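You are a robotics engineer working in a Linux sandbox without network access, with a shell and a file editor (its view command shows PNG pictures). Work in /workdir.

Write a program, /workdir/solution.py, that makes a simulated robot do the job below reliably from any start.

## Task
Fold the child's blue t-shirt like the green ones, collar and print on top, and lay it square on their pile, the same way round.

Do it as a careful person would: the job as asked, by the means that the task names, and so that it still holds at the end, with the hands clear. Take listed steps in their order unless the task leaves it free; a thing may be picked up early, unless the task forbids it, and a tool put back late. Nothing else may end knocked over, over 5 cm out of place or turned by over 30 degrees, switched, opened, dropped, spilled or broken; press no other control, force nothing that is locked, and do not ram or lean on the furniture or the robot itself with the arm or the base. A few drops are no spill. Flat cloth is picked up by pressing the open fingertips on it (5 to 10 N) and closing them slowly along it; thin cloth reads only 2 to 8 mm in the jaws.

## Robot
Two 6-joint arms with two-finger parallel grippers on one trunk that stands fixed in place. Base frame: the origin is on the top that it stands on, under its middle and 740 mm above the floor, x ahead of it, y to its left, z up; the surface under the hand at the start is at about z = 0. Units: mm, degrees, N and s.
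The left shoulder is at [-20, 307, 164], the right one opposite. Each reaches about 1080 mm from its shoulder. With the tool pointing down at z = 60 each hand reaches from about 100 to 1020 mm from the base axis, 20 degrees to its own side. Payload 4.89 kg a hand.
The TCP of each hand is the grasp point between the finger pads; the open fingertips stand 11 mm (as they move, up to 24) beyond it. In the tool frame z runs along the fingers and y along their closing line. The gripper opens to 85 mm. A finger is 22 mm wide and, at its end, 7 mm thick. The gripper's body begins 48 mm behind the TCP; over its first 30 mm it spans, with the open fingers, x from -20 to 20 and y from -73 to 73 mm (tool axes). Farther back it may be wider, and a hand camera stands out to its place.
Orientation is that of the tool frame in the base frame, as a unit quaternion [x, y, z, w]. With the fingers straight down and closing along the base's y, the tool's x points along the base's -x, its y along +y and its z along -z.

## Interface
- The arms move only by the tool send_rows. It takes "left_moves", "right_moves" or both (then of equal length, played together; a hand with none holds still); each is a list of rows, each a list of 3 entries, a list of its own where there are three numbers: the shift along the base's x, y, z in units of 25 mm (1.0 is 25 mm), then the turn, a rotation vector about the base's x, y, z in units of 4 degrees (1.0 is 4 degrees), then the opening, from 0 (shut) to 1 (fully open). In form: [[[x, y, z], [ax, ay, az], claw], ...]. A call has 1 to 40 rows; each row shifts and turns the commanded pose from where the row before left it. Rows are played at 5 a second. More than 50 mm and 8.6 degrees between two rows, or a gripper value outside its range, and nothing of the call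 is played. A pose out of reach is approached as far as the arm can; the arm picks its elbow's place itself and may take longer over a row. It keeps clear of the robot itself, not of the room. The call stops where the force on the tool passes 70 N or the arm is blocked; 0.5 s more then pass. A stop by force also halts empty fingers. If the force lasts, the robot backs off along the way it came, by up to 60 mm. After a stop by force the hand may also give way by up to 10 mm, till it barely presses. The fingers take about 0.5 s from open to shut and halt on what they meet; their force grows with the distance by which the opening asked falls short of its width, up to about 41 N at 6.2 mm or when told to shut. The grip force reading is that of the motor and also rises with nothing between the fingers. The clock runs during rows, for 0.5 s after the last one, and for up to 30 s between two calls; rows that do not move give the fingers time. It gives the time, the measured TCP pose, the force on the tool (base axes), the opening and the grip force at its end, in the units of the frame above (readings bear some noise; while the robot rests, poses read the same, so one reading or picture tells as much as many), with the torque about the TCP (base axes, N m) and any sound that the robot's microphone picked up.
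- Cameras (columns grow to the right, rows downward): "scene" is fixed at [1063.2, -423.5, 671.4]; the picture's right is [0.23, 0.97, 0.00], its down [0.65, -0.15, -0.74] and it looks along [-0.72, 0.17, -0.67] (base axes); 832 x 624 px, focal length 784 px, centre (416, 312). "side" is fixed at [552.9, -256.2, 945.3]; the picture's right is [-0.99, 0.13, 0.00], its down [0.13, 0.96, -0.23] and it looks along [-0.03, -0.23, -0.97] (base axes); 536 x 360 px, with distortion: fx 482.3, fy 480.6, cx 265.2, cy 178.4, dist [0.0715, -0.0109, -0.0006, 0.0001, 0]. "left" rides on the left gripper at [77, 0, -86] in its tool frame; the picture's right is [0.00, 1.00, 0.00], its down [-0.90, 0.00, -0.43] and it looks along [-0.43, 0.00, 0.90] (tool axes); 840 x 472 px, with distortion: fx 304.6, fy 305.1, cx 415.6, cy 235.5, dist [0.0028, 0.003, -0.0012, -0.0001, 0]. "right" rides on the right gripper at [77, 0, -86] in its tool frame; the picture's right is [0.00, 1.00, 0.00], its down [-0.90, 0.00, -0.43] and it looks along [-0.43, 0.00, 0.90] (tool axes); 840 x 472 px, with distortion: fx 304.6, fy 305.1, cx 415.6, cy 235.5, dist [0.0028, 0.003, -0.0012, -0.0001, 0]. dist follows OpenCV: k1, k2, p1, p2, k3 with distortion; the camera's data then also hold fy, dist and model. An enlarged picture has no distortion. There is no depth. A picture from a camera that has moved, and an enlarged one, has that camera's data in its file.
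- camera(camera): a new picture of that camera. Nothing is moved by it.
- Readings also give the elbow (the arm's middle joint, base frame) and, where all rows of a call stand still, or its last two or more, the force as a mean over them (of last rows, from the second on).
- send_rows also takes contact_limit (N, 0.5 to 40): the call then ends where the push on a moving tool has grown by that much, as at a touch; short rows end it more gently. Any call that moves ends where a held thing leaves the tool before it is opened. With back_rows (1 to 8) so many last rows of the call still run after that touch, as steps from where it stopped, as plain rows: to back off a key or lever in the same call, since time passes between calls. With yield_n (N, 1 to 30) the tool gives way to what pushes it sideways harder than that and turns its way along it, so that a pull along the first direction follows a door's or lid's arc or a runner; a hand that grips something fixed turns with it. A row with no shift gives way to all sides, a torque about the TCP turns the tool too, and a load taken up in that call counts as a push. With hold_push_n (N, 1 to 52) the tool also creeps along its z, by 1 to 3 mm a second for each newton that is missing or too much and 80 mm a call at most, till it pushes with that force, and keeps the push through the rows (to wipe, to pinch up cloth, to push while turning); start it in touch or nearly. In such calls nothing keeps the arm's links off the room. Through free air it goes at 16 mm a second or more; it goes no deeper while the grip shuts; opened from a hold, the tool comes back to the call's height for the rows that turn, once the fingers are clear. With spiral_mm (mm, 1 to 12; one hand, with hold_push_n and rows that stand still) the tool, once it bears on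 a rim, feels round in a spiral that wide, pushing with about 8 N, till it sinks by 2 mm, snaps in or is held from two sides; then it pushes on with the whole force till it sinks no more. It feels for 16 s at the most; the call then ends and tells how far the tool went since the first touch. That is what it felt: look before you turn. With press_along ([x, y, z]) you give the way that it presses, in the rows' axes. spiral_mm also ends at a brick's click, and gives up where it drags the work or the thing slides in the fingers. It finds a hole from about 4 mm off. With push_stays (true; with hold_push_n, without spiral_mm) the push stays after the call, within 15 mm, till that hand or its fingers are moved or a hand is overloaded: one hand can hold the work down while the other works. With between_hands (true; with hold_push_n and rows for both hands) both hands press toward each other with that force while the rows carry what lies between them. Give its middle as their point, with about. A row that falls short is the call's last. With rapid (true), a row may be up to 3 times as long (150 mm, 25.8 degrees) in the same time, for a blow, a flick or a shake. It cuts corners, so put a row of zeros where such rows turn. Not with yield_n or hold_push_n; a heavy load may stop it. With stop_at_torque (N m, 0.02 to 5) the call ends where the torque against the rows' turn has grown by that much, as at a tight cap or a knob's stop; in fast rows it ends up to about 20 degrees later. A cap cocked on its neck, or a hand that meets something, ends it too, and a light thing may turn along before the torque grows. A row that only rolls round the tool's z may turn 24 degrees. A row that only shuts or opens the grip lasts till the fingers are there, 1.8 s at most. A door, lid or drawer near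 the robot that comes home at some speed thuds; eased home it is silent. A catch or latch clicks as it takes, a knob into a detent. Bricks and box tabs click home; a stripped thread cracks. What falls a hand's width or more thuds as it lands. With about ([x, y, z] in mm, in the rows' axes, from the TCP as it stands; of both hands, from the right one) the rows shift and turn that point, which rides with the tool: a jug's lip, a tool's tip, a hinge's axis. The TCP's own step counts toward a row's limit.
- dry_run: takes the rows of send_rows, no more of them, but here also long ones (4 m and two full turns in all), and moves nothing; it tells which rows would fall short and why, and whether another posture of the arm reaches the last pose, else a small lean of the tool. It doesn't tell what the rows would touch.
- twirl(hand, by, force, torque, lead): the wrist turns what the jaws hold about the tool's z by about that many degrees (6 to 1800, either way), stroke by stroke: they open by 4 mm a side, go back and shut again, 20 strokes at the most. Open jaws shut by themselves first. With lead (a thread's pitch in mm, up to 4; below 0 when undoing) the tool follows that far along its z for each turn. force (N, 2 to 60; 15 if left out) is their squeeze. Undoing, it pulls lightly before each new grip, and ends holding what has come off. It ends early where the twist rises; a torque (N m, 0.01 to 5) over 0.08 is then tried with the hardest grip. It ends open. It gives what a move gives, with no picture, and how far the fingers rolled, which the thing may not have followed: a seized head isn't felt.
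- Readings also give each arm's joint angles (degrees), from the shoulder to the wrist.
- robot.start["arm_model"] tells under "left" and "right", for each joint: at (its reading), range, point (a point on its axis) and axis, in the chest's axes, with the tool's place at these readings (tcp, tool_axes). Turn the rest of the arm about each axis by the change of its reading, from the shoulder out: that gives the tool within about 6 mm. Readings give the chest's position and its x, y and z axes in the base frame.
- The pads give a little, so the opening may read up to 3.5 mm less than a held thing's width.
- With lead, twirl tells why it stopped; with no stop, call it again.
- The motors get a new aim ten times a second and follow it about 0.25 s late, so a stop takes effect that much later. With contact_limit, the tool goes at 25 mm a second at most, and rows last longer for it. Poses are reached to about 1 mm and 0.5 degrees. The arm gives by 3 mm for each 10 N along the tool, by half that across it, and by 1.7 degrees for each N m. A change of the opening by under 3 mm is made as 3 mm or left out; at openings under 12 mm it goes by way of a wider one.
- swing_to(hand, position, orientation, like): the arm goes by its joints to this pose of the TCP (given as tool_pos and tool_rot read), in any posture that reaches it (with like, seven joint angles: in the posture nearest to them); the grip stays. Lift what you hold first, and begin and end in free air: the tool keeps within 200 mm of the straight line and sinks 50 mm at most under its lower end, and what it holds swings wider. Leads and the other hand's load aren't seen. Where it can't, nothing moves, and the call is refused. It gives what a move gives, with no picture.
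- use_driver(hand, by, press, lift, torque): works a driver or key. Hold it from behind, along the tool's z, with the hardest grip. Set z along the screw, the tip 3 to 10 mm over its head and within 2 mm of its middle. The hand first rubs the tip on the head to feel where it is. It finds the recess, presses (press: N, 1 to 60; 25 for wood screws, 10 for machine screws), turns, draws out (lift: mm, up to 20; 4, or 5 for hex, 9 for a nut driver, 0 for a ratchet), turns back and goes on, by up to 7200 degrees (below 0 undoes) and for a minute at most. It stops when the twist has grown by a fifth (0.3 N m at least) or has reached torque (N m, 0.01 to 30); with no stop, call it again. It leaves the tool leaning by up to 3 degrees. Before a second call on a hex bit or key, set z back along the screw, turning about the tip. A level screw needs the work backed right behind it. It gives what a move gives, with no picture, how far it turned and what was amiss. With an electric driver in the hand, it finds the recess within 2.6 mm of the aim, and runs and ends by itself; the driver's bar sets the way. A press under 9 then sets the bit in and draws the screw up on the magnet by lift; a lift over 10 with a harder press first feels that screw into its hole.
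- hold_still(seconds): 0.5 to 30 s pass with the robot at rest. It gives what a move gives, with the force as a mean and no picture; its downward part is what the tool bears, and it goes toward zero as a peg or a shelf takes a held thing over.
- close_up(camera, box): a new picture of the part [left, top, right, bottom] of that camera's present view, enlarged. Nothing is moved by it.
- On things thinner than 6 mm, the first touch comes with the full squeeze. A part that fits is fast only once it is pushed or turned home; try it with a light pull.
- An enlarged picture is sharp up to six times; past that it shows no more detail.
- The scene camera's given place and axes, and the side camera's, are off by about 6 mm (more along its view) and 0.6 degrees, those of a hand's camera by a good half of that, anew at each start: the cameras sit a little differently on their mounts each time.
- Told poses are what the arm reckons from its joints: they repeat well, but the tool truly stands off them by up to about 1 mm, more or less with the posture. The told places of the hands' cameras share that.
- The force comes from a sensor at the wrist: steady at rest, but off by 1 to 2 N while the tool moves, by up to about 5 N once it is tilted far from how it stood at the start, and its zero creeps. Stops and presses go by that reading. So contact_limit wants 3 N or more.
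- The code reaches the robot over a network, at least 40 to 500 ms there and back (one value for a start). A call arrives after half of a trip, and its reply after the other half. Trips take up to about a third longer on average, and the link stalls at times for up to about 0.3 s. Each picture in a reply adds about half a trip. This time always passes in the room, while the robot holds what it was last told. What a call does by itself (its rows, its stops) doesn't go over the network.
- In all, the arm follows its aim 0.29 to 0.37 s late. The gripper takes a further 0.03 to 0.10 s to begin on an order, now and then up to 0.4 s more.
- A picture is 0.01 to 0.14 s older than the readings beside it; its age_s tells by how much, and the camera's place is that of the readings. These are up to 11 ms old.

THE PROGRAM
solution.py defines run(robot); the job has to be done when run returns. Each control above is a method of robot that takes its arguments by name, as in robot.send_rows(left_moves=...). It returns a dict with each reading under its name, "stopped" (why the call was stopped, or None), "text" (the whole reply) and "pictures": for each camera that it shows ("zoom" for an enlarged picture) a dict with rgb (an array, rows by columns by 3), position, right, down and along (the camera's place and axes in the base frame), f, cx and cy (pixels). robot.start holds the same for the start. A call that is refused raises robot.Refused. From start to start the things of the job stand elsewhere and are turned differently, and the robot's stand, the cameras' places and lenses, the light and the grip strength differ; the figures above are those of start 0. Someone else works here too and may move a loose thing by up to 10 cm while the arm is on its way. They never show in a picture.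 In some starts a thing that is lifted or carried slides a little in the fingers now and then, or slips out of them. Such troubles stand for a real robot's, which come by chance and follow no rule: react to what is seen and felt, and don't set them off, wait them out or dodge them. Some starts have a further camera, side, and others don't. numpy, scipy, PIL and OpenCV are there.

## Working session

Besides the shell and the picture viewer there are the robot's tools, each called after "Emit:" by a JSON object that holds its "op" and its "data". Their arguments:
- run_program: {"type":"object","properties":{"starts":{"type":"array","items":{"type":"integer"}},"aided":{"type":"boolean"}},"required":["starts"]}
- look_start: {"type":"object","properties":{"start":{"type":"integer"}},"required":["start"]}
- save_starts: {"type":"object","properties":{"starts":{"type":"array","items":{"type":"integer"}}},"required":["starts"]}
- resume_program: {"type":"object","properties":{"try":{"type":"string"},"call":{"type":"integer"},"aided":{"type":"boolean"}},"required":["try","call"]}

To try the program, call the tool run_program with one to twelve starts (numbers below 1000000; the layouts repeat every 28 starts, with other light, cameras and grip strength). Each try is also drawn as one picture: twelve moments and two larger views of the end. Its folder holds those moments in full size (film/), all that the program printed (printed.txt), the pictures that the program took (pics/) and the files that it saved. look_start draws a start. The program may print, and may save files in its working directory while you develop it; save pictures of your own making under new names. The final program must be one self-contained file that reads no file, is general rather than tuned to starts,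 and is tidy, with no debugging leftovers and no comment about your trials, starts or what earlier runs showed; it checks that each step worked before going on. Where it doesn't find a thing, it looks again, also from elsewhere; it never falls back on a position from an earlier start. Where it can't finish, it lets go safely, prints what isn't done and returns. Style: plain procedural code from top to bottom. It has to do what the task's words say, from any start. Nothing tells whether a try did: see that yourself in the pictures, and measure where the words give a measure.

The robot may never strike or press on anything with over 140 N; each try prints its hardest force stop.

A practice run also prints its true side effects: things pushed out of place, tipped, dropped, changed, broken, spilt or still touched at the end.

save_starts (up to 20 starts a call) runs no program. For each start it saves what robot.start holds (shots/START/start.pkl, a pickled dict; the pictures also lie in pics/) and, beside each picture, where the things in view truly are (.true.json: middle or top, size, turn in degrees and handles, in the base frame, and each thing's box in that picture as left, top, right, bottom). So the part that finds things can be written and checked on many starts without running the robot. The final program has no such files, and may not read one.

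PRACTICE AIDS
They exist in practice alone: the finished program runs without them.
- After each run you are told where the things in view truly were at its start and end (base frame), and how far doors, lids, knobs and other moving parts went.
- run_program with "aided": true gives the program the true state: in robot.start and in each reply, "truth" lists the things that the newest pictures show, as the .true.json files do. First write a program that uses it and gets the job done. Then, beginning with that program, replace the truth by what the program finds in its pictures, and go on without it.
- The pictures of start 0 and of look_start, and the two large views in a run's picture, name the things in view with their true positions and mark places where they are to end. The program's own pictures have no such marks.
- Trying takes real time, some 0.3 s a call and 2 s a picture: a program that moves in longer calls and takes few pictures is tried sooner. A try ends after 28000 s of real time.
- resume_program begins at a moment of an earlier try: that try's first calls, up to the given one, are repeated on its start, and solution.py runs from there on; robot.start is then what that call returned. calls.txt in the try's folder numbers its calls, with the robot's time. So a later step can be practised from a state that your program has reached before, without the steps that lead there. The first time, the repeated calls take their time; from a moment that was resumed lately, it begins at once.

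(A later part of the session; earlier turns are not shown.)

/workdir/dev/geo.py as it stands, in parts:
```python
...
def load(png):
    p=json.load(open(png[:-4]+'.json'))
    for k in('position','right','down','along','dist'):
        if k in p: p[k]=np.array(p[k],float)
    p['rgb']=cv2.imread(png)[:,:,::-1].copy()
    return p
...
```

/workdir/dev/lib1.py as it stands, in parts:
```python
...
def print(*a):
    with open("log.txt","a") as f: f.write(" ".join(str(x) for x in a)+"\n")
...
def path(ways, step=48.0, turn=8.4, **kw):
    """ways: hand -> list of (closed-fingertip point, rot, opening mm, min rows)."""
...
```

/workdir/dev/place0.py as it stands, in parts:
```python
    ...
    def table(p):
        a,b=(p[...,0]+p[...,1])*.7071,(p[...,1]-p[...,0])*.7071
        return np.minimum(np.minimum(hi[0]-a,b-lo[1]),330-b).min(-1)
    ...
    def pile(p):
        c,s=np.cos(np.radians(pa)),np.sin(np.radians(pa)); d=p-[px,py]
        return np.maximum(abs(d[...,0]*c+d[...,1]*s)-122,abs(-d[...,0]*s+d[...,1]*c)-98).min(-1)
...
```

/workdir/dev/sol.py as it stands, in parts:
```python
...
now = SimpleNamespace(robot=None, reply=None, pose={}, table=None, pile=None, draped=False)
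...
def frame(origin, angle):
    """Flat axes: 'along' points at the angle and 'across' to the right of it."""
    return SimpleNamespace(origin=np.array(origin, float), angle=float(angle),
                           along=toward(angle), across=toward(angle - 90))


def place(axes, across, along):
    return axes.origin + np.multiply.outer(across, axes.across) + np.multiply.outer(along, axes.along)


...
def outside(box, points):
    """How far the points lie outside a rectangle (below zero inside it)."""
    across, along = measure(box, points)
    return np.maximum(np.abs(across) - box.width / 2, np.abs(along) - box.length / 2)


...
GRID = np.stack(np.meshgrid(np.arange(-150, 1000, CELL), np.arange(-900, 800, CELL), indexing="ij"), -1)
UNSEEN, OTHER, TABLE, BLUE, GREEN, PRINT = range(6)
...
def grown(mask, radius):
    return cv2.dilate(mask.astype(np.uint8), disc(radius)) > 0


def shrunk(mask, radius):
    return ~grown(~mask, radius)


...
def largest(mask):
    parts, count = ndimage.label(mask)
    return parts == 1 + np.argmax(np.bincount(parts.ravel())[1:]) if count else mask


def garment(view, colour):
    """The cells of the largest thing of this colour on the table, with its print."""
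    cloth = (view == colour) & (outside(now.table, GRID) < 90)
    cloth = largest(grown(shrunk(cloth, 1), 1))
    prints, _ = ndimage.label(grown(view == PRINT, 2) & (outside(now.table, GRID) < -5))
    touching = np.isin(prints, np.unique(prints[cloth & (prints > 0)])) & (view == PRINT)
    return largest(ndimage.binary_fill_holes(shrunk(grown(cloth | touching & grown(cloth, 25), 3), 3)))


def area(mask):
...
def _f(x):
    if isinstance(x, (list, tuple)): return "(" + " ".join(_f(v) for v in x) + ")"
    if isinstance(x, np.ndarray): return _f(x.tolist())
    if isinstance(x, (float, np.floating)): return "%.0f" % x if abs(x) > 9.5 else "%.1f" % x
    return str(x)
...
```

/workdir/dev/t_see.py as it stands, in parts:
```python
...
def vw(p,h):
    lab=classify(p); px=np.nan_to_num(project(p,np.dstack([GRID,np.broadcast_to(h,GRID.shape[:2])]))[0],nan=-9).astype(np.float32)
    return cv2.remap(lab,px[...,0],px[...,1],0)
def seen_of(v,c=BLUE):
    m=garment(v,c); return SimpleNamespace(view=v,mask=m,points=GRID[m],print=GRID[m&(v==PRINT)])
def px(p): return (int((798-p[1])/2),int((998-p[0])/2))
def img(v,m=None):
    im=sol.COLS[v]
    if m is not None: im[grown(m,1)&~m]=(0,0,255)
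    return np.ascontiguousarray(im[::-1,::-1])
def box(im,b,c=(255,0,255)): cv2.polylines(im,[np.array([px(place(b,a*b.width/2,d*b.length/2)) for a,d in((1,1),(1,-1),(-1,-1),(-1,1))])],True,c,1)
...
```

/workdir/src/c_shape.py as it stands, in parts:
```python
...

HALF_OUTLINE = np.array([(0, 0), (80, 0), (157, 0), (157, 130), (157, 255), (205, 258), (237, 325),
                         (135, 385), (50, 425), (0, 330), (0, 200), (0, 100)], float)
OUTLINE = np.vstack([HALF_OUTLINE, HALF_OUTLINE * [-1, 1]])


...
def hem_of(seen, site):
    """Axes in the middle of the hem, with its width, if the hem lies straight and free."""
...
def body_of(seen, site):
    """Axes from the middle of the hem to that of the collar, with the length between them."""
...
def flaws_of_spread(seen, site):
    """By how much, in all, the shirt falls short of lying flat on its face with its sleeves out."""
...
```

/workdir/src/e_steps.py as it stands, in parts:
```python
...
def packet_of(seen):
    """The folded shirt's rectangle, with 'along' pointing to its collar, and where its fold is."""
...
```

```bash
cd /workdir && cat src/e_steps.py src/z_dev.py dev/build.py dev/t_see.py
```

```text
# ---------------------------------------------------------------- the steps of the job

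UPRIGHT = (0, 0)


def sleeve_plan(sleeves, site, tries):
    """Lift the shirt by its sleeves and lay it down hem first, face down."""
    tips = np.array([tip for tip, _ in sleeves])
    raised = PILE_HEIGHT * site.draped
    turn = wrap(site.angle - 90 - angle_of(tips[1] - tips[0]))
    halfway = frame((tips.mean(0) + place(site, 0, 40)) / 2, site.angle - turn / 2)
    jobs = []
    for side, (tip, inward) in zip((-1, 1), sleeves):
        spot = tip + (17 + 4 * tries) * toward(inward)
        twist = wrap(site.angle + 90 * side - inward - turn) + turn
        way = [(spot, 130, UPRIGHT, 0), (place(halfway, side * 135, 0), 290, UPRIGHT, twist / 2),
               (place(site, side * 170, 40), 365, UPRIGHT, twist)]
        way += [(place(site, side * 170, along), z, UPRIGHT, twist)
                for along, z in ((55, 276), (110, 191 + raised / 2), (270, 36 + raised), (350, 12 + raised))]
        jobs.append(grip(spot, inward, 44, 10, way, turns=(0, -30, 30, -60, 60, 90)))
    return plan_grips(*jobs)


def hem_plan(hem, site, tries):
    """Lift the hem till the collar tips over, then draw the shirt out flat."""
    top = 292 + 0.8 * PILE_HEIGHT * now.draped
    start = measure(site, hem.origin)[1]
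    course = [(start + 90, 200), (start + 190, top - 20), (start + 270, top), (start + 352, top - 10),
              (start + 210, top - 25), (140, 165), (50, 50), (10, 8)]
    jobs = []
    for side in (-1, 1):
        spot = place(hem, side * (hem.width / 2 - 19), 11 + 4 * tries)
        way = [(spot, 60, UPRIGHT, 0)]
        for along, z in course:
            point = place(site, side * (hem.width / 2 - 22), along)
            way.append((point, z + (z < 100) * ground(point, 25), UPRIGHT, wrap(site.angle - hem.angle)))
        jobs.append(grip(spot, hem.angle, 28 + 5 * tries, 4, way))
    return plan_grips(*jobs)


def spread_shirt(near):
    """Get the shirt to lie flat on its face. Gives its site and the last look at it."""
    site, misses = None, 0
    seen = look_at_shirt(near, 12)
    for _ in range(7):
        sleeves = site and sleeves_of_spread(seen, site) or sleeves_of_heap(seen)
        if not sleeves:
            raise Unfinished("the shirt's sleeves are not to be found")
        choices = [(each, *sleeve_plan(sleeves, each, misses)) for each in map(choose_site, (0, 180))]
        chosen, plan, _ = max(choices, key=lambda choice: choice[0].merit + choice[2])
        note("site", chosen.origin, chosen.angle, chosen.merit, chosen.draped, [(c[0].merit, c[2]) for c in choices])  #D
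        if not pinch(plan, seen):
            misses += 1
            seen = look_at_shirt(seen.points.mean(0), 12)
            continue
        site, misses = chosen, 0
        now.draped = site.draped
        lay_out(plan, 3)
        for tries in range(3):
            seen = look_at_shirt(place(site, 0, 230), 5)
            hem = hem_of(seen, site)
            if hem is None:
                break
            plan, _ = hem_plan(hem, site, tries)
            if pinch(plan, seen):
                lay_out(plan, 3)
                seen = look_at_shirt(place(site, 0, 230), 5)
                if flaws_of_spread(seen, site) < 25:
                    return site, seen
                break
    raise Unfinished("the shirt could not be spread flat")


def flap_grip(body, side, edge, half_width, tries):
    """Take the flap's edge and lay it over the fold line."""
    outward = side * body.across
    inset = 10 + 4 * tries
    spot = edge - inset * outward
    for _ in range(20):
        if outside(now.table, spot) > -12:
            spot, inset = spot - 3 * outward, inset + 3
    across, along = measure(body, spot)
    line = place(body, side * half_width, along)
    low, high = under_cloth(spot), under_cloth(line)
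    radius = np.hypot(side * across - half_width, high - low) - 4
    end = line - (radius + 2) * outward
    landing = max(under_cloth(end), ground(end, 25)) + 10
    way = [(line + (spot - line) * np.cos(arc) if arc < np.pi / 2 else line + (line - end) * np.cos(arc),
            0.85 * radius * np.sin(arc) + np.interp(arc, [0, np.pi / 2, np.pi], [low + 4, high + 7, landing]),
            15 * arc / np.pi * outward, 0) for arc in np.radians([35, 70, 105, 140, 180])]
    return grip(spot, angle_of(outward), 28 + 5 * tries, 4, way, turns=(0, -25, 25))


def fold_side(site, seen, side):
    """Fold in all that lies beyond the fold line on one side. Gives the last look."""
    middle = None
    for tries in range(5):
        body = body_of(seen, site)
        middle = site.hem if middle is None else middle
        body = frame(middle, angle_of(place(body, 0, body.length) - middle))
        across, along = measure(body, seen.points)
        jobs = []
        for zone, half_width in ((np.abs(along - 28) < 5, now.pile.width / 2 - 11), (along > 235, now.pile.width / 2 - 5)):
            beyond = (side * across[zone]).max() - half_width if zone.any() else 0
            note("beyond", side, beyond)  #D
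            if beyond > 24:
                jobs.append(flap_grip(body, side, farthest(seen.points[zone], side * body.across), half_width, tries))
        if not jobs:
            return seen
        plan, _ = plan_grips(*jobs)
        if pinch(plan, seen):
            fold(plan, 25)
        seen = look_at_shirt(place(site, 0, 230), 7)
    raise Unfinished("a side of the shirt could not be folded in")


def fold_in_half(site, seen):
    """Lay the collar over the hem, so that the shirt gets the pile's length. Gives the last look."""
    for tries in range(4):
        body = body_of(seen, site)
        note("strip", body.origin, body.angle, body.length, body.uneven)  #D
        if body.length < 300:
            return seen
        across, along = measure(body, seen.points)
        upper = across[along > body.length - 90]
        middle = (np.percentile(upper, 2) + np.percentile(upper, 98)) / 2
        line = body.length - now.pile.length + 2
        jobs = []
        for side in (-1, 1):
            offset = middle + side * 66
            start = edge_at(seen.points, body, offset) - 17 - 5 * tries
            spot, end = place(body, offset, start), place(body, offset, 2 * line - start)
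            inward = -10 * side * body.across
            tilt = np.clip(from_feet(end) / 4 - 25, 0, 30) * body.along
            way = [(place(body, offset, line + (start - line) * np.cos(arc)),
                    0.8 * (start - line) * np.sin(arc)
                    + np.interp(arc, [0, np.pi], [under_cloth(spot) + 6, ground(end, 25) + 18]),
                    inward + tilt * arc / np.pi, 0) for arc in np.radians([25, 55, 90, 125, 155, 180])]
            jobs.append(grip(spot, body.angle, 36 + 5 * tries, 6, way, lean=inward))
        plan, _ = plan_grips(*jobs)
        if pinch(plan, seen):
            fold(plan, 35)
        seen = look_at_shirt(place(site, 0, 160), 15)
    raise Unfinished("the shirt could not be folded in half")


TAIL = 57.0
TOW = 140.0


def towing_way(pivot, heading, targets, final, height):
    """Waypoints that tow the folded shirt by its raised fold.

    Its tail stays on the ground like the wheels of a cart: it turns on the spot
    about a pivot near the tail, and goes straight to each target in turn.
    """
    course, start = [(pivot, heading)], heading
    for target in [*targets, None]:
        turn = wrap((final if target is None else angle_of(target - pivot)) - heading)
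        course += [(pivot, each) for each in heading + np.linspace(0, turn, 2 + int(abs(turn) / 20))[1:]]
        heading += turn
        if target is not None:
            legs = 2 + int(np.linalg.norm(target - pivot) / 70)
            course += [(each, heading) for each in np.linspace(pivot, target, legs)[1:]]
            pivot = target
    way = []
    for point, angle in course:
        nose = point + TOW * toward(angle)
        height = max(height, 70 + PILE_HEIGHT * np.clip((120 - outside(now.pile, nose)) / 70, 0, 1))
        way.append((nose, height, -25 * toward(angle), angle - start))
    return way


def towing_plan(packet, tries):
    """Choose the place before the pile from which the shirt is best drawn onto it, and plan the tow."""
    heading, final = packet.angle + 180, now.pile.angle + 180
    pivot = place(packet, 0, packet.length / 2 - TAIL)
    goal = place(now.pile, 0, now.pile.length / 2 - TAIL)
    spot = place(packet, 0, packet.fold + 13 + 4 * tries)
    routes = []
    for distance, bend in itertools.product(range(120, 330, 40), range(-90, 91, 15)):
        via = goal + distance * toward(now.pile.angle + bend)
        way = towing_way(pivot, heading, [via, goal], final, 70)
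        noses = np.array([point for point, *_ in way])
        turns = np.array([turn for *_, turn in way])
        middles = noses - 90 * toward(heading + turns)
        tightest = min(from_feet(middles).min() - 125, from_feet(noses).min() - 90,
                       -outside(now.table, noses - TOW * toward(heading + turns)).max() - 100)
        cost = (0.25 * abs(bend) + 0.06 * np.abs(np.diff(turns)).sum() + 0.02 * np.linalg.norm(via - pivot)
                + max(-tightest, 0) + 0.15 * max(90 - outside(now.pile, np.linspace(pivot, via, 6)).min(), 0))
        routes.append((cost, via, way))
    best = None
    for cost, via, way in sorted(routes, key=lambda route: route[0])[:6]:
        plan, merit = plan_grips(grip(spot, heading, 34 + 5 * tries, 12, way))
        if best is None or merit - cost > best[0]:
            best = merit - cost, plan, via
    note("tow", best[0], best[2], goal)  #D
    return best[1:]


def felt_pivot(hand, expected, heading, height):
    """Where the towing hand's camera sees the middle of the shirt's tail."""
    view = top_view(hand, height)
    points = GRID[((view == BLUE) | (view == PRINT)) & (np.linalg.norm(GRID - expected, axis=-1) < 150)]
    behind = (now.pose[hand][:2] - points) @ toward(heading)
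    if len(points) > 2000:
        tail = points[behind > np.percentile(behind, 99) - 100]
        note("pivot", expected, tail.mean(0), len(tail) * 4)  #D
        if np.linalg.norm(tail.mean(0) - expected) < 50:
            return tail.mean(0)
    return expected


def tow(plan, packet, via):
    """Draw the held shirt onto the pile, steering by sight. Tells whether the hand kept hold of it."""
    (hand, planned), = plan.items()
    heading, final = packet.angle + 180, now.pile.angle + 180
    pivot = place(packet, 0, packet.length / 2 - TAIL)
    goal = place(now.pile, 0, now.pile.length / 2 - TAIL)
    yaw, height = planned[0][3], 70
    for targets, ending, level in (([via], angle_of(goal - via), 20), ([goal], final, PILE_HEIGHT + 18)):
        way = towing_way(pivot, heading, targets, ending, height)
        poses = [eased(hand, np.r_[point, z, yaw + turn, lean, 0])[0] for point, z, lean, turn in way]
        if not move({hand: poses}, 35):
            return False
        yaw, height = poses[-1][3], poses[-1][2]
        pivot = felt_pivot(hand, targets[0], ending, level)
        heading = angle_of(now.pose[hand][:2] - pivot)
        yaw += wrap(heading - ending)
    aside = 0.3 * measure(now.pile, pivot)[0]
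    end = place(now.pile, aside, packet.length / -2 + 19)
    return move({hand: [eased(hand, np.r_[end, PILE_HEIGHT + 16, poses[-1][3], -25 * toward(final), 0])[0]]}, 20)


def packet_of(seen):
    """The folded shirt's rectangle, with 'along' pointing to its collar, and where its fold is."""
    if len(seen.print) < 100:
        raise Unfinished("the folded shirt's print is not on top")
    packet = rectangle(seen.points, angle_of(seen.points.mean(0) - seen.print.mean(0)))
    packet.fold = edge_at(seen.points, packet, 0, -1)
    note("packet", packet.origin, packet.angle, packet.width, packet.length, area(seen.mask))  #D
    return packet


def lay_on_pile(seen):
    now.pile = look_at_pile(now.pile.origin)
    note("pile", now.pile.origin, now.pile.angle, now.pile.width, now.pile.length)  #D
    for tries in range(4):
        packet = packet_of(seen)
        plan, via = towing_plan(packet, tries)
        if pinch(plan, seen):
            tow(plan, packet, via)
            release(plan)
            packet_of(look(BLUE, now.pile.origin, PILE_HEIGHT + 14))
            return
        seen = look_at_shirt(packet.origin, 15)
    raise Unfinished("the folded shirt could not be picked up")


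def find_things():
    """Find the table and the pile. Gives the rough place of the blue shirt."""
    view = survey(0.0)
    now.table = fit_table(view)
    found = {}
    for colour in (GREEN, BLUE):
        mask = garment(view, colour)
        found[colour] = GRID[mask].mean(0) if area(mask) > 3000 else np.array([250.0, 0])
    now.pile = look_at_pile(found[GREEN])
    note("table", now.table.origin, now.table.angle, now.table.width, now.table.length)  #D
    note("pile", now.pile.origin, now.pile.angle, now.pile.width, now.pile.length)  #D
    return found[BLUE]


def run(robot):
    robot = logged(robot)  #D
    now.robot, now.reply, now.draped = robot, robot.start, False
    now.pose = {hand: read_pose(hand, OPEN) for hand in HANDS}
    try:
        site, seen = spread_shirt(find_things())
        site.hem = body_of(seen, site).origin
        seen = fold_side(site, seen, -1)
        seen = fold_side(site, seen, 1)
        seen = fold_in_half(site, seen)
        lay_on_pile(seen)
    except Unfinished as reason:
        print("Not done: %s." % reason)
    travel({})


def _f(x):
    if isinstance(x, (list, tuple)): return "(" + " ".join(_f(v) for v in x) + ")"
    if isinstance(x, np.ndarray): return _f(x.tolist())
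    if isinstance(x, (float, np.floating)): return "%.0f" % x if abs(x) > 9.5 else "%.1f" % x
    return str(x)
def note(*a):
    with open("log.txt", "a") as f: f.write(" ".join(_f(x) for x in a) + "\n")
COLS = np.array([(0,0,0),(70,70,70),(200,200,200),(220,120,40),(40,160,40),(60,220,255)], np.uint8)
def keep(picture, hand, height, view):
    import pickle, sys
    k = now.__dict__.setdefault("k", 0); now.k += 1
    fr = sys._getframe(2); names = []
    while fr and len(names) < 6: names.append(fr.f_code.co_name); fr = fr.f_back
    tag = names[0] if names[0] in ("survey", "still_there", "felt_pivot") else next((n for n in names if n not in ("view_from", "look", "look_at_shirt")), "x")
    pic = dict(picture); pic["rgb"] = cv2.imencode(".jpg", picture["rgb"], [1, 96])[1]
    pickle.dump(dict(pic=pic, hand=hand, pose=dict(now.pose), pile=now.pile, table=now.table, draped=now.draped, view=cv2.imencode(".png", view)[1],
                     height=float(np.min(height))), open("k_%03d_%s.pkl" % (k, tag), "wb"))
    note("  pic", k, tag, hand)
class logged:
    def __init__(s, robot): s.r = robot; s.start = robot.start; s.Refused = robot.Refused; s.n = 0
    def send_rows(s, **kw):
        import time; t = time.time(); r = s.r.send_rows(**kw); s.n += 1
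        note("  #%d t=%.1f real %.0f" % (s.n, r["time"], time.time() - t), *[(h[0], r[h + "_tool_pos"], "w%.1f" % r[h + "_width"], "F", r[h + "_ft_force"], "off%.0f" % np.linalg.norm(read_pose(h, 0)[:3] - now.pose[h][:3])) for h in HANDS if h + "_moves" in kw], (r["stopped"] or "")[:110])
        return r
    def camera(s, **kw):
        r = s.r.camera(**kw); s.n += 1
        for th in r.get("truth", []):
            if "blue" in th["name"]: note("   T", th["own_corners"] + [th["neck"]], "%.2f" % th["lies_open"], th["top_z"])
        return r
    def __getattr__(s, name): s.n += 1; return getattr(s.r, name)
import sys,glob,re
final='final' in sys.argv
src=''.join(open(f).read() for f in sorted(glob.glob('/workdir/src/[a-y]_*.py')))
if final: src=''.join(l for l in src.splitlines(True) if not l.rstrip().endswith('#D'))
else: src+=open('/workdir/src/z_dev.py').read()
out=next((a for a in sys.argv[1:] if a.endswith('.py')),'/workdir/solution.py')
open(out,'w').write(src); compile(src,'s','exec'); print(out,len(src.splitlines()),'lines')
import sys,glob,pickle,json,os,time; sys.path.insert(0,'/workdir/dev')
from sol import *
import sol,geo
sol.note=lambda *a: print(' ',*[sol._f(x) for x in a])
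def vw(p,h):
    lab=classify(p); px=np.nan_to_num(project(p,np.dstack([GRID,np.broadcast_to(h,GRID.shape[:2])]))[0],nan=-9).astype(np.float32)
    return cv2.remap(lab,px[...,0],px[...,1],0)
def seen_of(v,c=BLUE):
    m=garment(v,c); return SimpleNamespace(view=v,mask=m,points=GRID[m],print=GRID[m&(v==PRINT)])
def px(p): return (int((798-p[1])/2),int((998-p[0])/2))
def img(v,m=None):
    im=sol.COLS[v]
    if m is not None: im[grown(m,1)&~m]=(0,0,255)
    return np.ascontiguousarray(im[::-1,::-1])
def box(im,b,c=(255,0,255)): cv2.polylines(im,[np.array([px(place(b,a*b.width/2,d*b.length/2)) for a,d in((1,1),(1,-1),(-1,-1),(-1,1))])],True,c,1)
def truth(n):
    T={}
    for f in sorted(glob.glob(f'/workdir/shots/{n}/pics/*.true.json')):
        for x in json.load(open(f))['things']: T[(x['name'],x['centre'][2])]=x
    return [x for k,x in T.items() if 'blue' in k[0]][0],sorted([x for k,x in T.items() if 'green' in k[0]],key=lambda x:x['centre'][2])
if __name__=='__main__':
  ims=[]; L={}
  for n in (2,5,6,7,9,12,14,15,16,18,20,21,23,25,27):
    fs=sorted(glob.glob(f'runs/00[67]_start{n}/pics/00[2356]_[lr]*.png')); pics=[geo.load(f) for f in fs]
    v=np.zeros(GRID.shape[:2],np.uint8)
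    for p in pics: v=merged(v,vw(p,0.))
    t=time.time(); now.table=fit_table(v); t=time.time()-t
    b,g=truth(n)
    near=lambda c:min(pics,key=lambda p:np.linalg.norm(p['position'][:2]-c[:2]-np.array([60,0])))
    s=seen_of(vw(near(np.array(g[0]['centre'] if g else (130,-215))),34.),GREEN)
    now.pile=rectangle(s.points,angle_of(s.points.mean(0)-s.print.mean(0)))
    print(n,'%.1fs'%t,'pile',sol._f([now.pile.origin,now.pile.angle-90,now.pile.width,now.pile.length,len(s.print),np.linalg.norm(s.points.mean(0)-s.print.mean(0))]),[(x['centre'],x['yaw']) for x in g])
    hv=vw(near(np.array(b['centre'])),12.); h=seen_of(hv); sl=sleeves_of_heap(h)
    im=img(hv,h.mask); box(im,now.table); box(im,now.pile)
    for tip,a in sl or []: cv2.line(im,px(tip),px(tip+40*toward(a)),(0,0,255),2)
    for c in b['own_corners'][2:]: cv2.circle(im,px(c),2,(0,255,0),-1)
    for a in (0,180):
        st=choose_site(a); print('   site',sol._f([st.origin,st.angle,st.merit,st.draped]))
        cv2.polylines(im,[np.array([px(q) for q in place(st,*np.vstack([HALF_OUTLINE[:9],HALF_OUTLINE[:9][::-1]*[-1,1]]).T)])],True,(0,0,255) if a else (0,255,255),1)
    cv2.putText(im,str(n),(160,120),0,.8,(0,255,255),2)
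    y0=130 if b['centre'][1]>-100 else 280
    ims.append(im[90:520,y0:y0+480])
  while len(ims)%4: ims.append(ims[0]*0)
  cv2.imwrite('tmp/m.jpg',np.vstack([np.hstack(ims[i:i+4]) for i in range(0,len(ims),4)]),[1,90])
```

```bash
cd /workdir && python - <<'E'
import re
p='src/b_see.py'; s=open(p).read()
s=s.replace('''    prints, _ = ndimage.label(grown(view == PRINT, 2) & (outside(now.table, GRID) < -5))
    touching = np.isin(prints, np.unique(prints[cloth & (prints > 0)])) & (view == PRINT)
    return largest(ndimage.binary_fill_holes(shrunk(grown(cloth | touching & grown(cloth, 25), 3), 3)))
''','''    prints, _ = ndimage.label(grown(view == PRINT, 2) & (outside(now.table, GRID) < -5))
    touching = np.isin(prints, np.unique(prints[grown(cloth, 3) & (prints > 0)])) & (view == PRINT)
    touching &= grown(cloth, 25) & ~grown(largest(view == BLUE + GREEN - colour), 1)
    return largest(ndimage.binary_fill_holes(shrunk(grown(cloth | grown(touching, 2), 3), 3)))
''')
open(p,'w').write(s)
p='src/c_shape.py'; s=open(p).read()
s=s.replace('''HALF_OUTLINE = np.array([(0, 0), (80, 0), (157, 0), (157, 130), (157, 255), (205, 258), (237, 325),
                         (135, 385), (50, 425), (0, 330), (0, 200), (0, 100)], float)
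OUTLINE = np.vstack([HALF_OUTLINE, HALF_OUTLINE * [-1, 1]])
''','''HALF_OUTLINE = np.array([(0, 0), (80, 0), (157, 0), (157, 130), (157, 255), (205, 258), (237, 325),
                         (135, 385), (50, 425), *itertools.product((0, 80), range(70, 400, 70))], float)
OUTLINE = np.vstack([HALF_OUTLINE, HALF_OUTLINE * [-1, 1]])
''')
open(p,'w').write(s)
E
python dev/build.py /workdir/dev/sol.py && time python dev/t_see.py
```

```text
/workdir/dev/sol.py 1058 lines
2 0.2s pile ((126 -210) 54 180 218 1418 37) []
   site ((105 40) 15 11 False)
   site ((510 20) 165 4.2 True)
5 0.2s pile ((451 56) -222 181 219 1551 39) [([450.0, 46.0, 10.0], 135.0), ([454.0, 57.0, 31.0], 138.0)]
   site ((130 20) -5.0 39 True)
   site ((540 -20) 165 27 True)
6 0.2s pile ((406 -24) -233 188 222 1500 44) [([401.0, -23.0, 10.0], 124.0), ([410.0, -18.0, 31.0], 127.0)]
   site ((125 5.0) -15 28 True)
   site ((530 15) 195 20 True)
7 0.2s pile ((432 -572) 66 188 222 1489 47) [([424.0, -578.0, 10.0], 66.0), ([434.0, -579.0, 31.0], 69.0)]
   site ((140 -15) 0.0 59 False)
   site ((610 -80) 180 56 False)
9 0.2s pile ((469 -7.9) -247 190 223 1584 42) [([463.0, -10.0, 10.0], 110.0), ([466.0, -1.0, 31.0], 113.0)]
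   site ((135 20) -5.0 41 True)
   site ((545 -20) 165 30 True)
12 0.1s pile ((415 41) -241 182 216 1473 39) [([400.0, 29.0, 10.0], 116.0), ([406.0, 36.0, 31.0], 119.0)]
   site ((130 25) 0.0 41 True)
   site ((545 -15) 165 33 True)
14 0.2s pile ((410 -664) 45 192 235 1600 52) [([403.0, -649.0, 10.0], 46.0), ([415.0, -653.0, 31.0], 48.0)]
   site ((135 -20) 0.0 59 False)
   site ((605 -85) 180 56 False)
15 0.2s pile ((367 -22) -198 178 218 1466 46) [([365.0, -25.0, 10.0], 159.0), ([366.0, -17.0, 31.0], 162.0)]
   site ((100 -50) 0.0 11 True)
   site ((510 -10) 195 6.5 True)
16 0.2s pile ((516 274) -194 182 223 1530 43) [([517.0, 265.0, 10.0], 164.0), ([517.0, 275.0, 31.0], 166.0)]
   site ((150 -120) 0.0 51 False)
   site ((625 -60) 180 57 False)
18 0.2s pile ((510 -6.4) -212 181 227 1497 48) [([512.0, -13.0, 10.0], 145.0), ([510.0, 3.0, 31.0], 147.0)]
   site ((130 25) -5.0 40 True)
   site ((545 -20) 165 30 True)
20 0.2s pile ((472 -23) -221 186 228 1499 47) [([468.0, -32.0, 10.0], 137.0), ([471.0, -18.0, 31.0], 140.0)]
   site ((135 20) -5.0 41 True)
   site ((545 -20) 165 30 True)
21 0.2s pile ((407 26) -233 184 219 1511 40) [([395.0, 26.0, 10.0], 125.0), ([405.0, 30.0, 31.0], 127.0)]
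   site ((125 0.0) -15 27 True)
   site ((530 15) 195 20 True)
23 0.2s pile ((453 -56) -217 182 222 1524 45) [([450.0, -64.0, 10.0], 140.0), ([451.0, -49.0, 31.0], 143.0)]
   site ((100 -50) 0.0 11 True)
   site ((510 -10) 195 6.5 True)
25 0.2s pile ((454 -35) -227 182 225 1371 44) [([448.0, -42.0, 10.0], 131.0), ([453.0, -33.0, 31.0], 134.0)]
   site ((95 -50) -5.0 10 True)
   site ((510 -15) 195 4.1 True)
27 0.1s pile ((427 -11) -238 188 222 1520 45) [([425.0, -16.0, 10.0], 119.0), ([432.0, -10.0, 31.0], 122.0)]
   site ((135 20) -5.0 41 True)
   site ((545 -20) 165 30 True)
real	0m31.435s
user	0m28.047s
sys	0m3.609s
```

View /workdir/tmp/m.jpg

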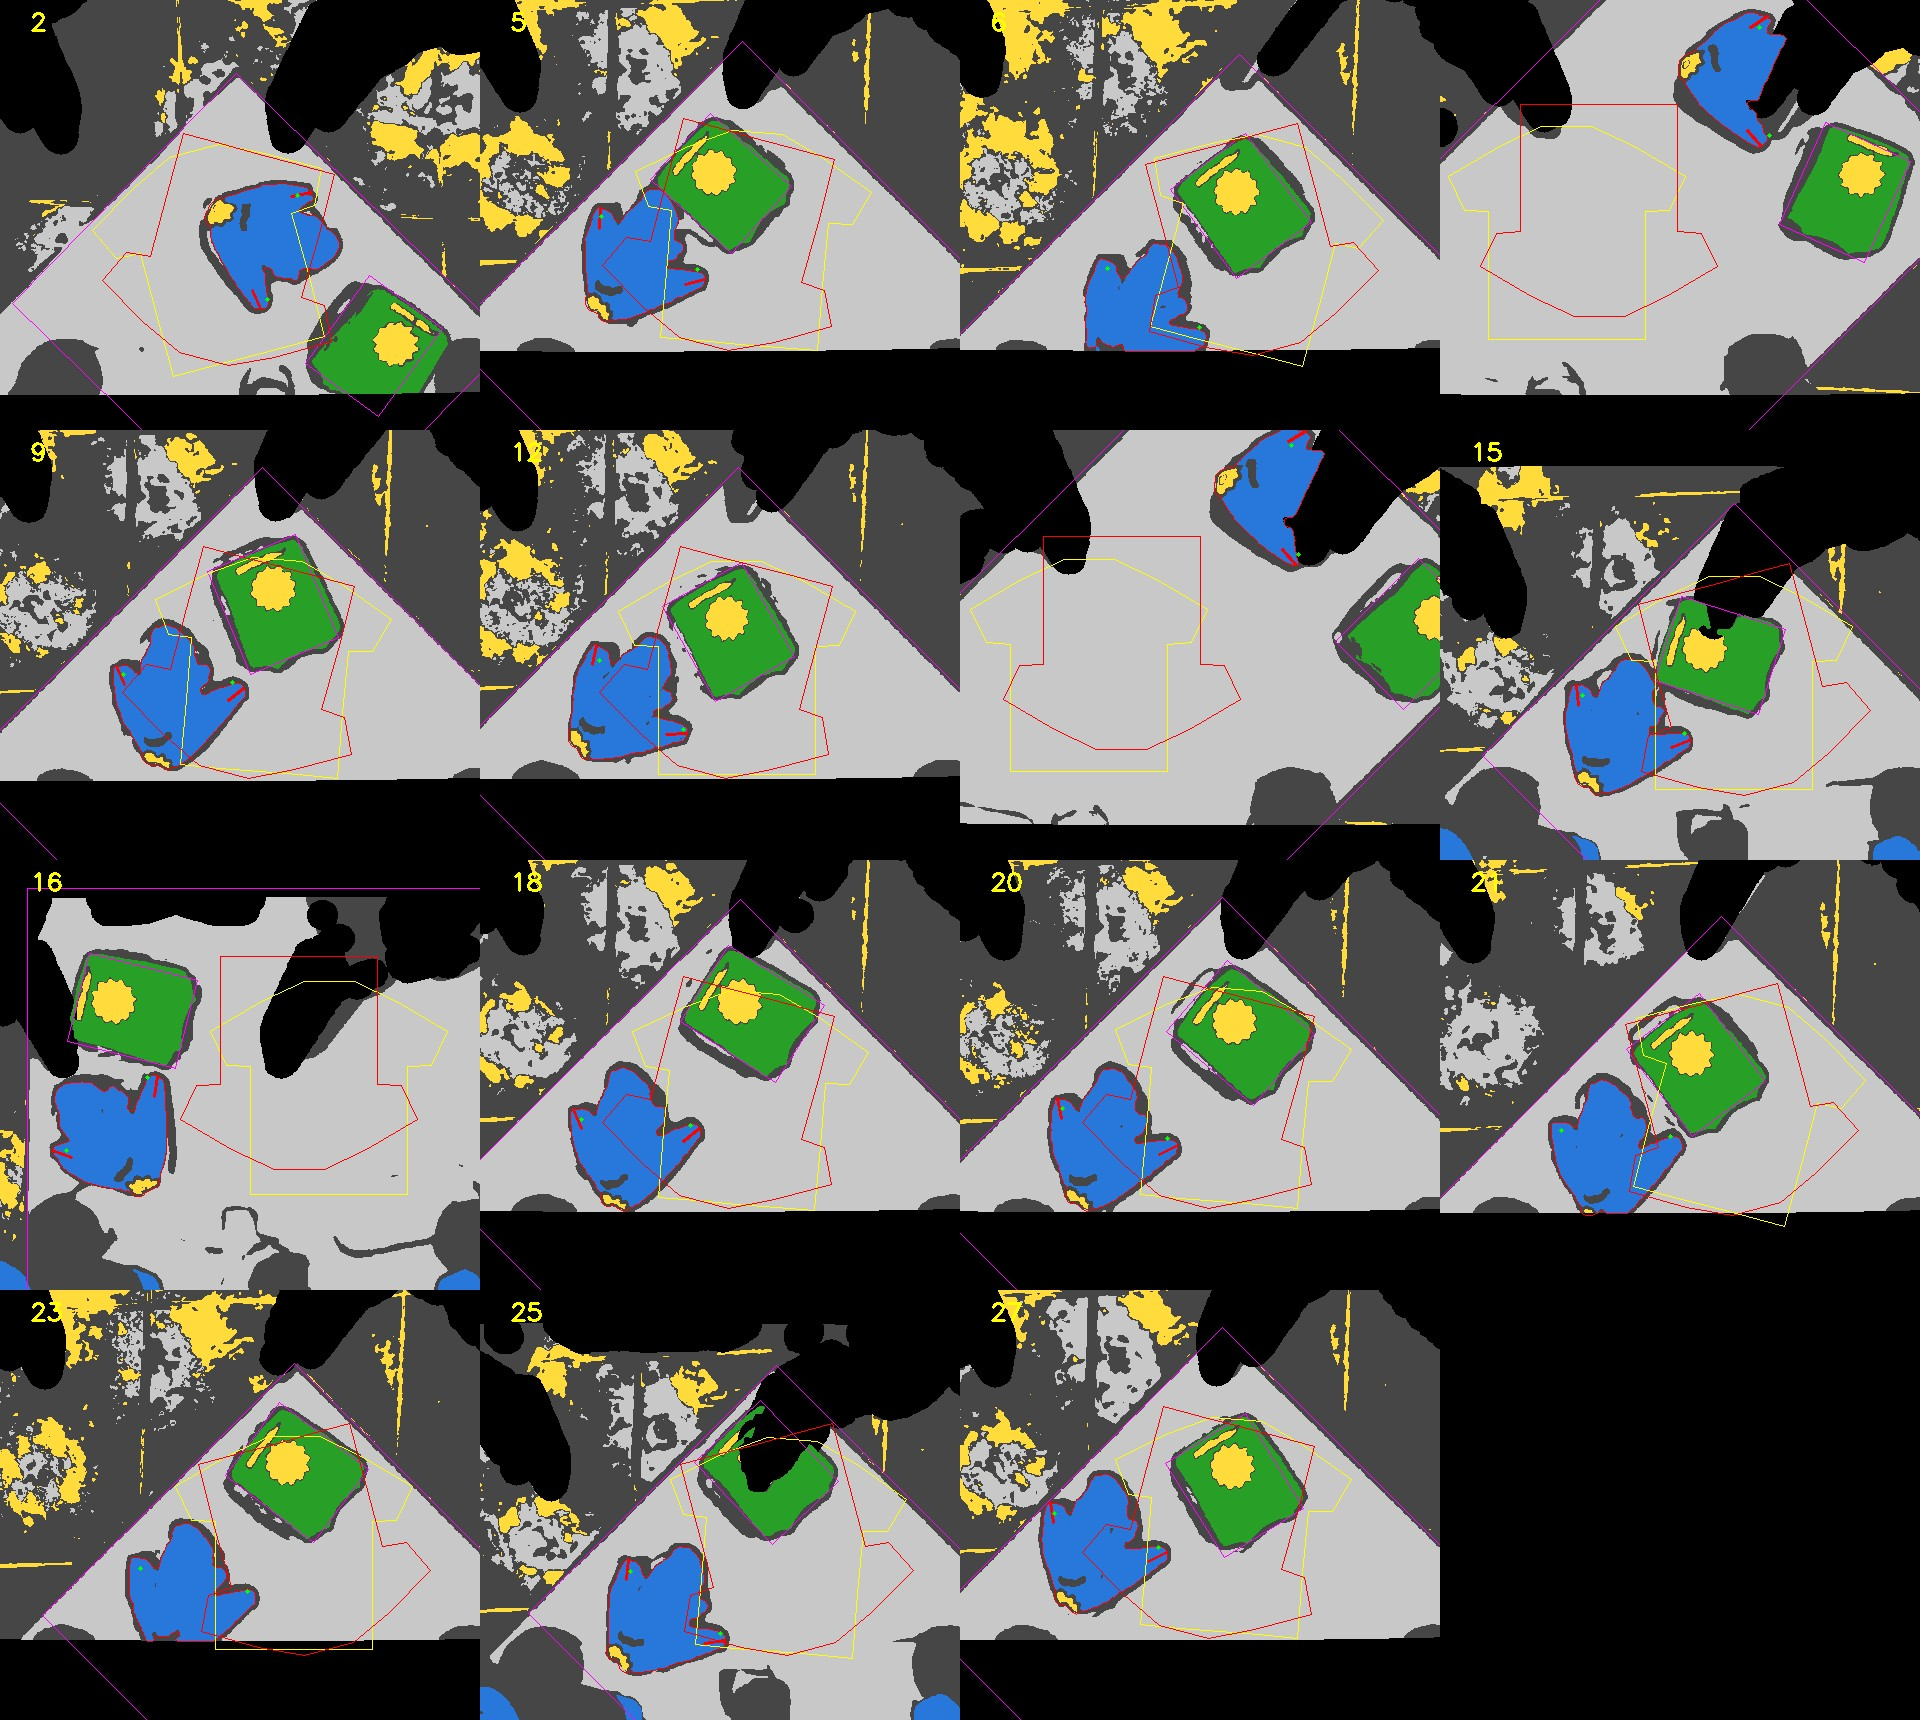

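```bash
cd /workdir && ls runs/ | tail -12; ls runs/013_start57; python - <<'E'
import pickle,glob
d=pickle.load(open(glob.glob('/workdir/runs/013_start57/v_01_s2.pkl')[0],'rb'))
print(type(d)); 
def show(d,ind=0):
    if isinstance(d,dict):
        for k,v in d.items():
            print(' '*ind,k,type(v).__name__,getattr(v,'shape',''))
            if ind<4 and isinstance(v,(dict,)): show(v,ind+2)
    elif isinstance(d,(list,tuple)):
        for v in d[:3]: print(' '*ind,type(v)); show(v,ind+2)
show(d)
E
cat dev/mock1.py | head -60
```

```text
012_start1
012_start113
012_start141
012_start29
012_start57
012_start85
013_start1
013_start113
013_start141
013_start29
013_start57
013_start85
calls.txt
film
film.png
log.txt
pics
printed.txt
solution.py
v_00_s1.pkl
v_01_s2.pkl
v_02_flaps.pkl
v_03_half.pkl
v_04_dragS.pkl
v_05_end.pkl
v_06_endS.pkl
<class 'dict'>
 position ndarray (3,)
 right ndarray (3,)
 down ndarray (3,)
 along ndarray (3,)
 f float 
 cx float 
 cy float 
 fy float 
 dist ndarray (5,)
 model str 
 age_s float 
 rgb ndarray (472, 840, 3)
import sys,pickle,json,os,numpy as np,importlib.util
from scipy.spatial.transform import Rotation as Rot
class R:
    class Refused(Exception): pass
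    def __init__(s,n):
        s.start=pickle.load(open(f'/workdir/shots/{n}/start.pkl','rb')); s.start['truth']=json.load(open(f'/workdir/shots/{n}/pics/000_scene.true.json'))['things']; s.r=dict(s.start)
    def send_rows(s,**kw):
        r=dict(s.r)
        for h in('left','right'):
            rows=kw.get(h+'_moves')
            if not rows: continue
            assert 1<=len(rows)<=40; json.dumps(rows)
            if 'contact_limit' in kw: rows=rows[:1]
            for d,a,g in rows:
                assert np.linalg.norm(d)<=2*(3 if kw.get('rapid') else 1) and np.linalg.norm(a)*4<=8.6*(3 if kw.get('rapid') else 1) and 0<=g<=1,(d,a,g)
                r[h+'_tool_pos']=(np.array(r[h+'_tool_pos'])+np.array(d)*25).round(1).tolist()
                r[h+'_tool_rot']=(Rot.from_rotvec(np.radians(np.array(a)*4))*Rot.from_quat(r[h+'_tool_rot'])).as_quat().tolist()
            n=len(rows)
        r['stopped']='touch' if 'contact_limit' in kw else None
        r['time']+=0.6+0.2*n; s.r=r; r['left_ft_force']=r['right_ft_force']=[0,0,7 if 'hold_push_n' in kw else 0]; return r
    def hold_still(s,seconds): return s.r
    def camera(s,camera):
        import pickle as pk
        return dict(pictures={camera:pk.load(open("/workdir/runs/009_start57/v_01_s2.pkl","rb"))},truth=[])
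        return dict(pictures=s.start['pictures'],truth=[dict(name='blue',own_corners=[[600,90,0],[600,-210,0],[300,-240,0],[300,120,0]],neck=[200,-60,0],lies_open=1,top_z=1)])
sp=importlib.util.spec_from_file_location('sol','/workdir/solution.py'); m=importlib.util.module_from_spec(sp); sp.loader.exec_module(m)
os.makedirs('/workdir/tmp/mock',exist_ok=True); os.chdir('/workdir/tmp/mock')
for n in sys.argv[1:]:
    r=R(n); m.run(r); print(n,r.r['time'])
```

```bash
cd /workdir && cat > dev/t_flat.py <<'E'
import sys; sys.path.insert(0,'/workdir/dev')
from t_see import *
now.table=frame((300,0),0); now.table.width=now.table.length=3000
now.pile=frame((300,-600),120); now.pile.width,now.pile.length=185,224
site=frame((610,-80),180); ims=[]
for n in (1,29,57,85,113,141):
  for f in ('v_00_s1','v_01_s2','v_02_flaps','v_03_half'):
    g=glob.glob(f'runs/013_start{n}/{f}.pkl')
    if not g: ims.append(np.zeros((300,300,3),np.uint8)); continue
    p=pickle.load(open(g[0],'rb')); v=vw(p,5.); s=seen_of(v); im=img(v,s.mask); print(n,f,len(s.print))
    if f<'v_02':
        h=hem_of(s,site); 
        if h: cv2.line(im,px(place(h,-h.width/2,0)),px(place(h,h.width/2,0)),(0,0,255),1)
        if f=='v_01_s2': print('   flaws',flaws_of_spread(s,site))
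    if f>'v_01':
        b=body_of(s,site); cv2.line(im,px(b.origin),px(place(b,0,b.length)),(0,0,255),1); print('   body',sol._f([b.origin,b.angle,b.length,b.uneven]))
    if f=='v_03_half' and len(s.print)>100: box(im,packet_of(s))
    ims.append(im[170:470,290:590])
cv2.imwrite('tmp/m.jpg',np.hstack([np.vstack(ims[i:i+4]) for i in range(0,len(ims),4)]),[1,90])
E
python dev/t_flat.py
```

```text
1 v_00_s1 462
  hem (517 -73) 178 290 1.0 -12
1 v_01_s2 0
  hem (612 -64) 180 308 1.0 -4.0
  hem (612 -64) 180 308 1.0 -4.0
  spread (612 -64) 179 433 2.0 -246 246 146092
   flaws 0.0
   body ((612 -64) 179 433 2.0)
1 v_02_flaps 0
   body ((623 -59) 179 435 0.0)
1 v_03_half 40
   body ((611 -61) -176 194 24)
29 v_00_s1 405
  hem (514 -70) 174 297 1.0 -15
29 v_01_s2 0
  hem (617 -61) 181 290 1.0 -2.8
  hem (617 -61) 181 290 1.0 -2.8
  spread (617 -61) -178 417 28 -239 243 140072
   flaws 18.937937675400235
   body ((617 -61) -178 417 28)
29 v_02_flaps 0
   body ((622 -65) 179 431 2.0)
29 v_03_half 0
   body ((589 -77) -159 185 34)
57 v_00_s1 601
  hem (504 -70) 179 293 1.0 -18
57 v_01_s2 0
  hem (614 -80) 177 302 1.0 -10
  hem (614 -80) 177 302 1.0 -10
  spread (614 -80) 178 383 10 -229 231 132668
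   flaws 28.706378868627667
   body ((614 -80) 178 383 10)
57 v_02_flaps 0
   body ((627 -75) 178 418 22)
57 v_03_half 955
   body ((631 -81) 178 199 4.0)
  packet (545 -73) -2.2 198 226 41048
85 v_00_s1 518
  hem (504 -66) 176 287 1.0 -13
85 v_01_s2 0
  hem (617 -60) 179 266 1.0 -1.2
  hem (617 -60) 179 266 1.0 -1.2
  spread (617 -60) -170 409 36 -171 302 129748
   flaws 75.72893431375472
   body ((617 -60) -170 409 36)
85 v_02_flaps 0
   body ((624 -24) -175 399 36)
85 v_03_half 0
   body ((409 3.0) -161 188 34)
113 v_00_s1 446
  hem (514 -68) 178 299 1.0 -12
113 v_01_s2 0
  hem (611 -52) 181 314 1.0 -6.4
  hem (611 -52) 181 314 1.0 -6.4
  spread (611 -52) -174 354 10 -202 230 122020
   flaws 64.61952022636457
   body ((611 -52) -174 354 10)
113 v_02_flaps 0
   body ((620 -50) 179 376 14)
113 v_03_half 0
   body ((443 -55) 180 189 16)
141 v_00_s1 531
  hem (509 -68) 179 296 1.0 -17
141 v_01_s2 0
  hem (616 -63) 179 312 1.0 -5.3
  hem (616 -63) 179 312 1.0 -5.3
  spread (616 -63) -179 422 4.0 -241 241 142192
   flaws 0.0
   body ((616 -63) -179 422 4.0)
141 v_02_flaps 0
   body ((631 -61) -179 434 6.0)
141 v_03_half 0
   body ((426 -64) -180 216 4.0)
```

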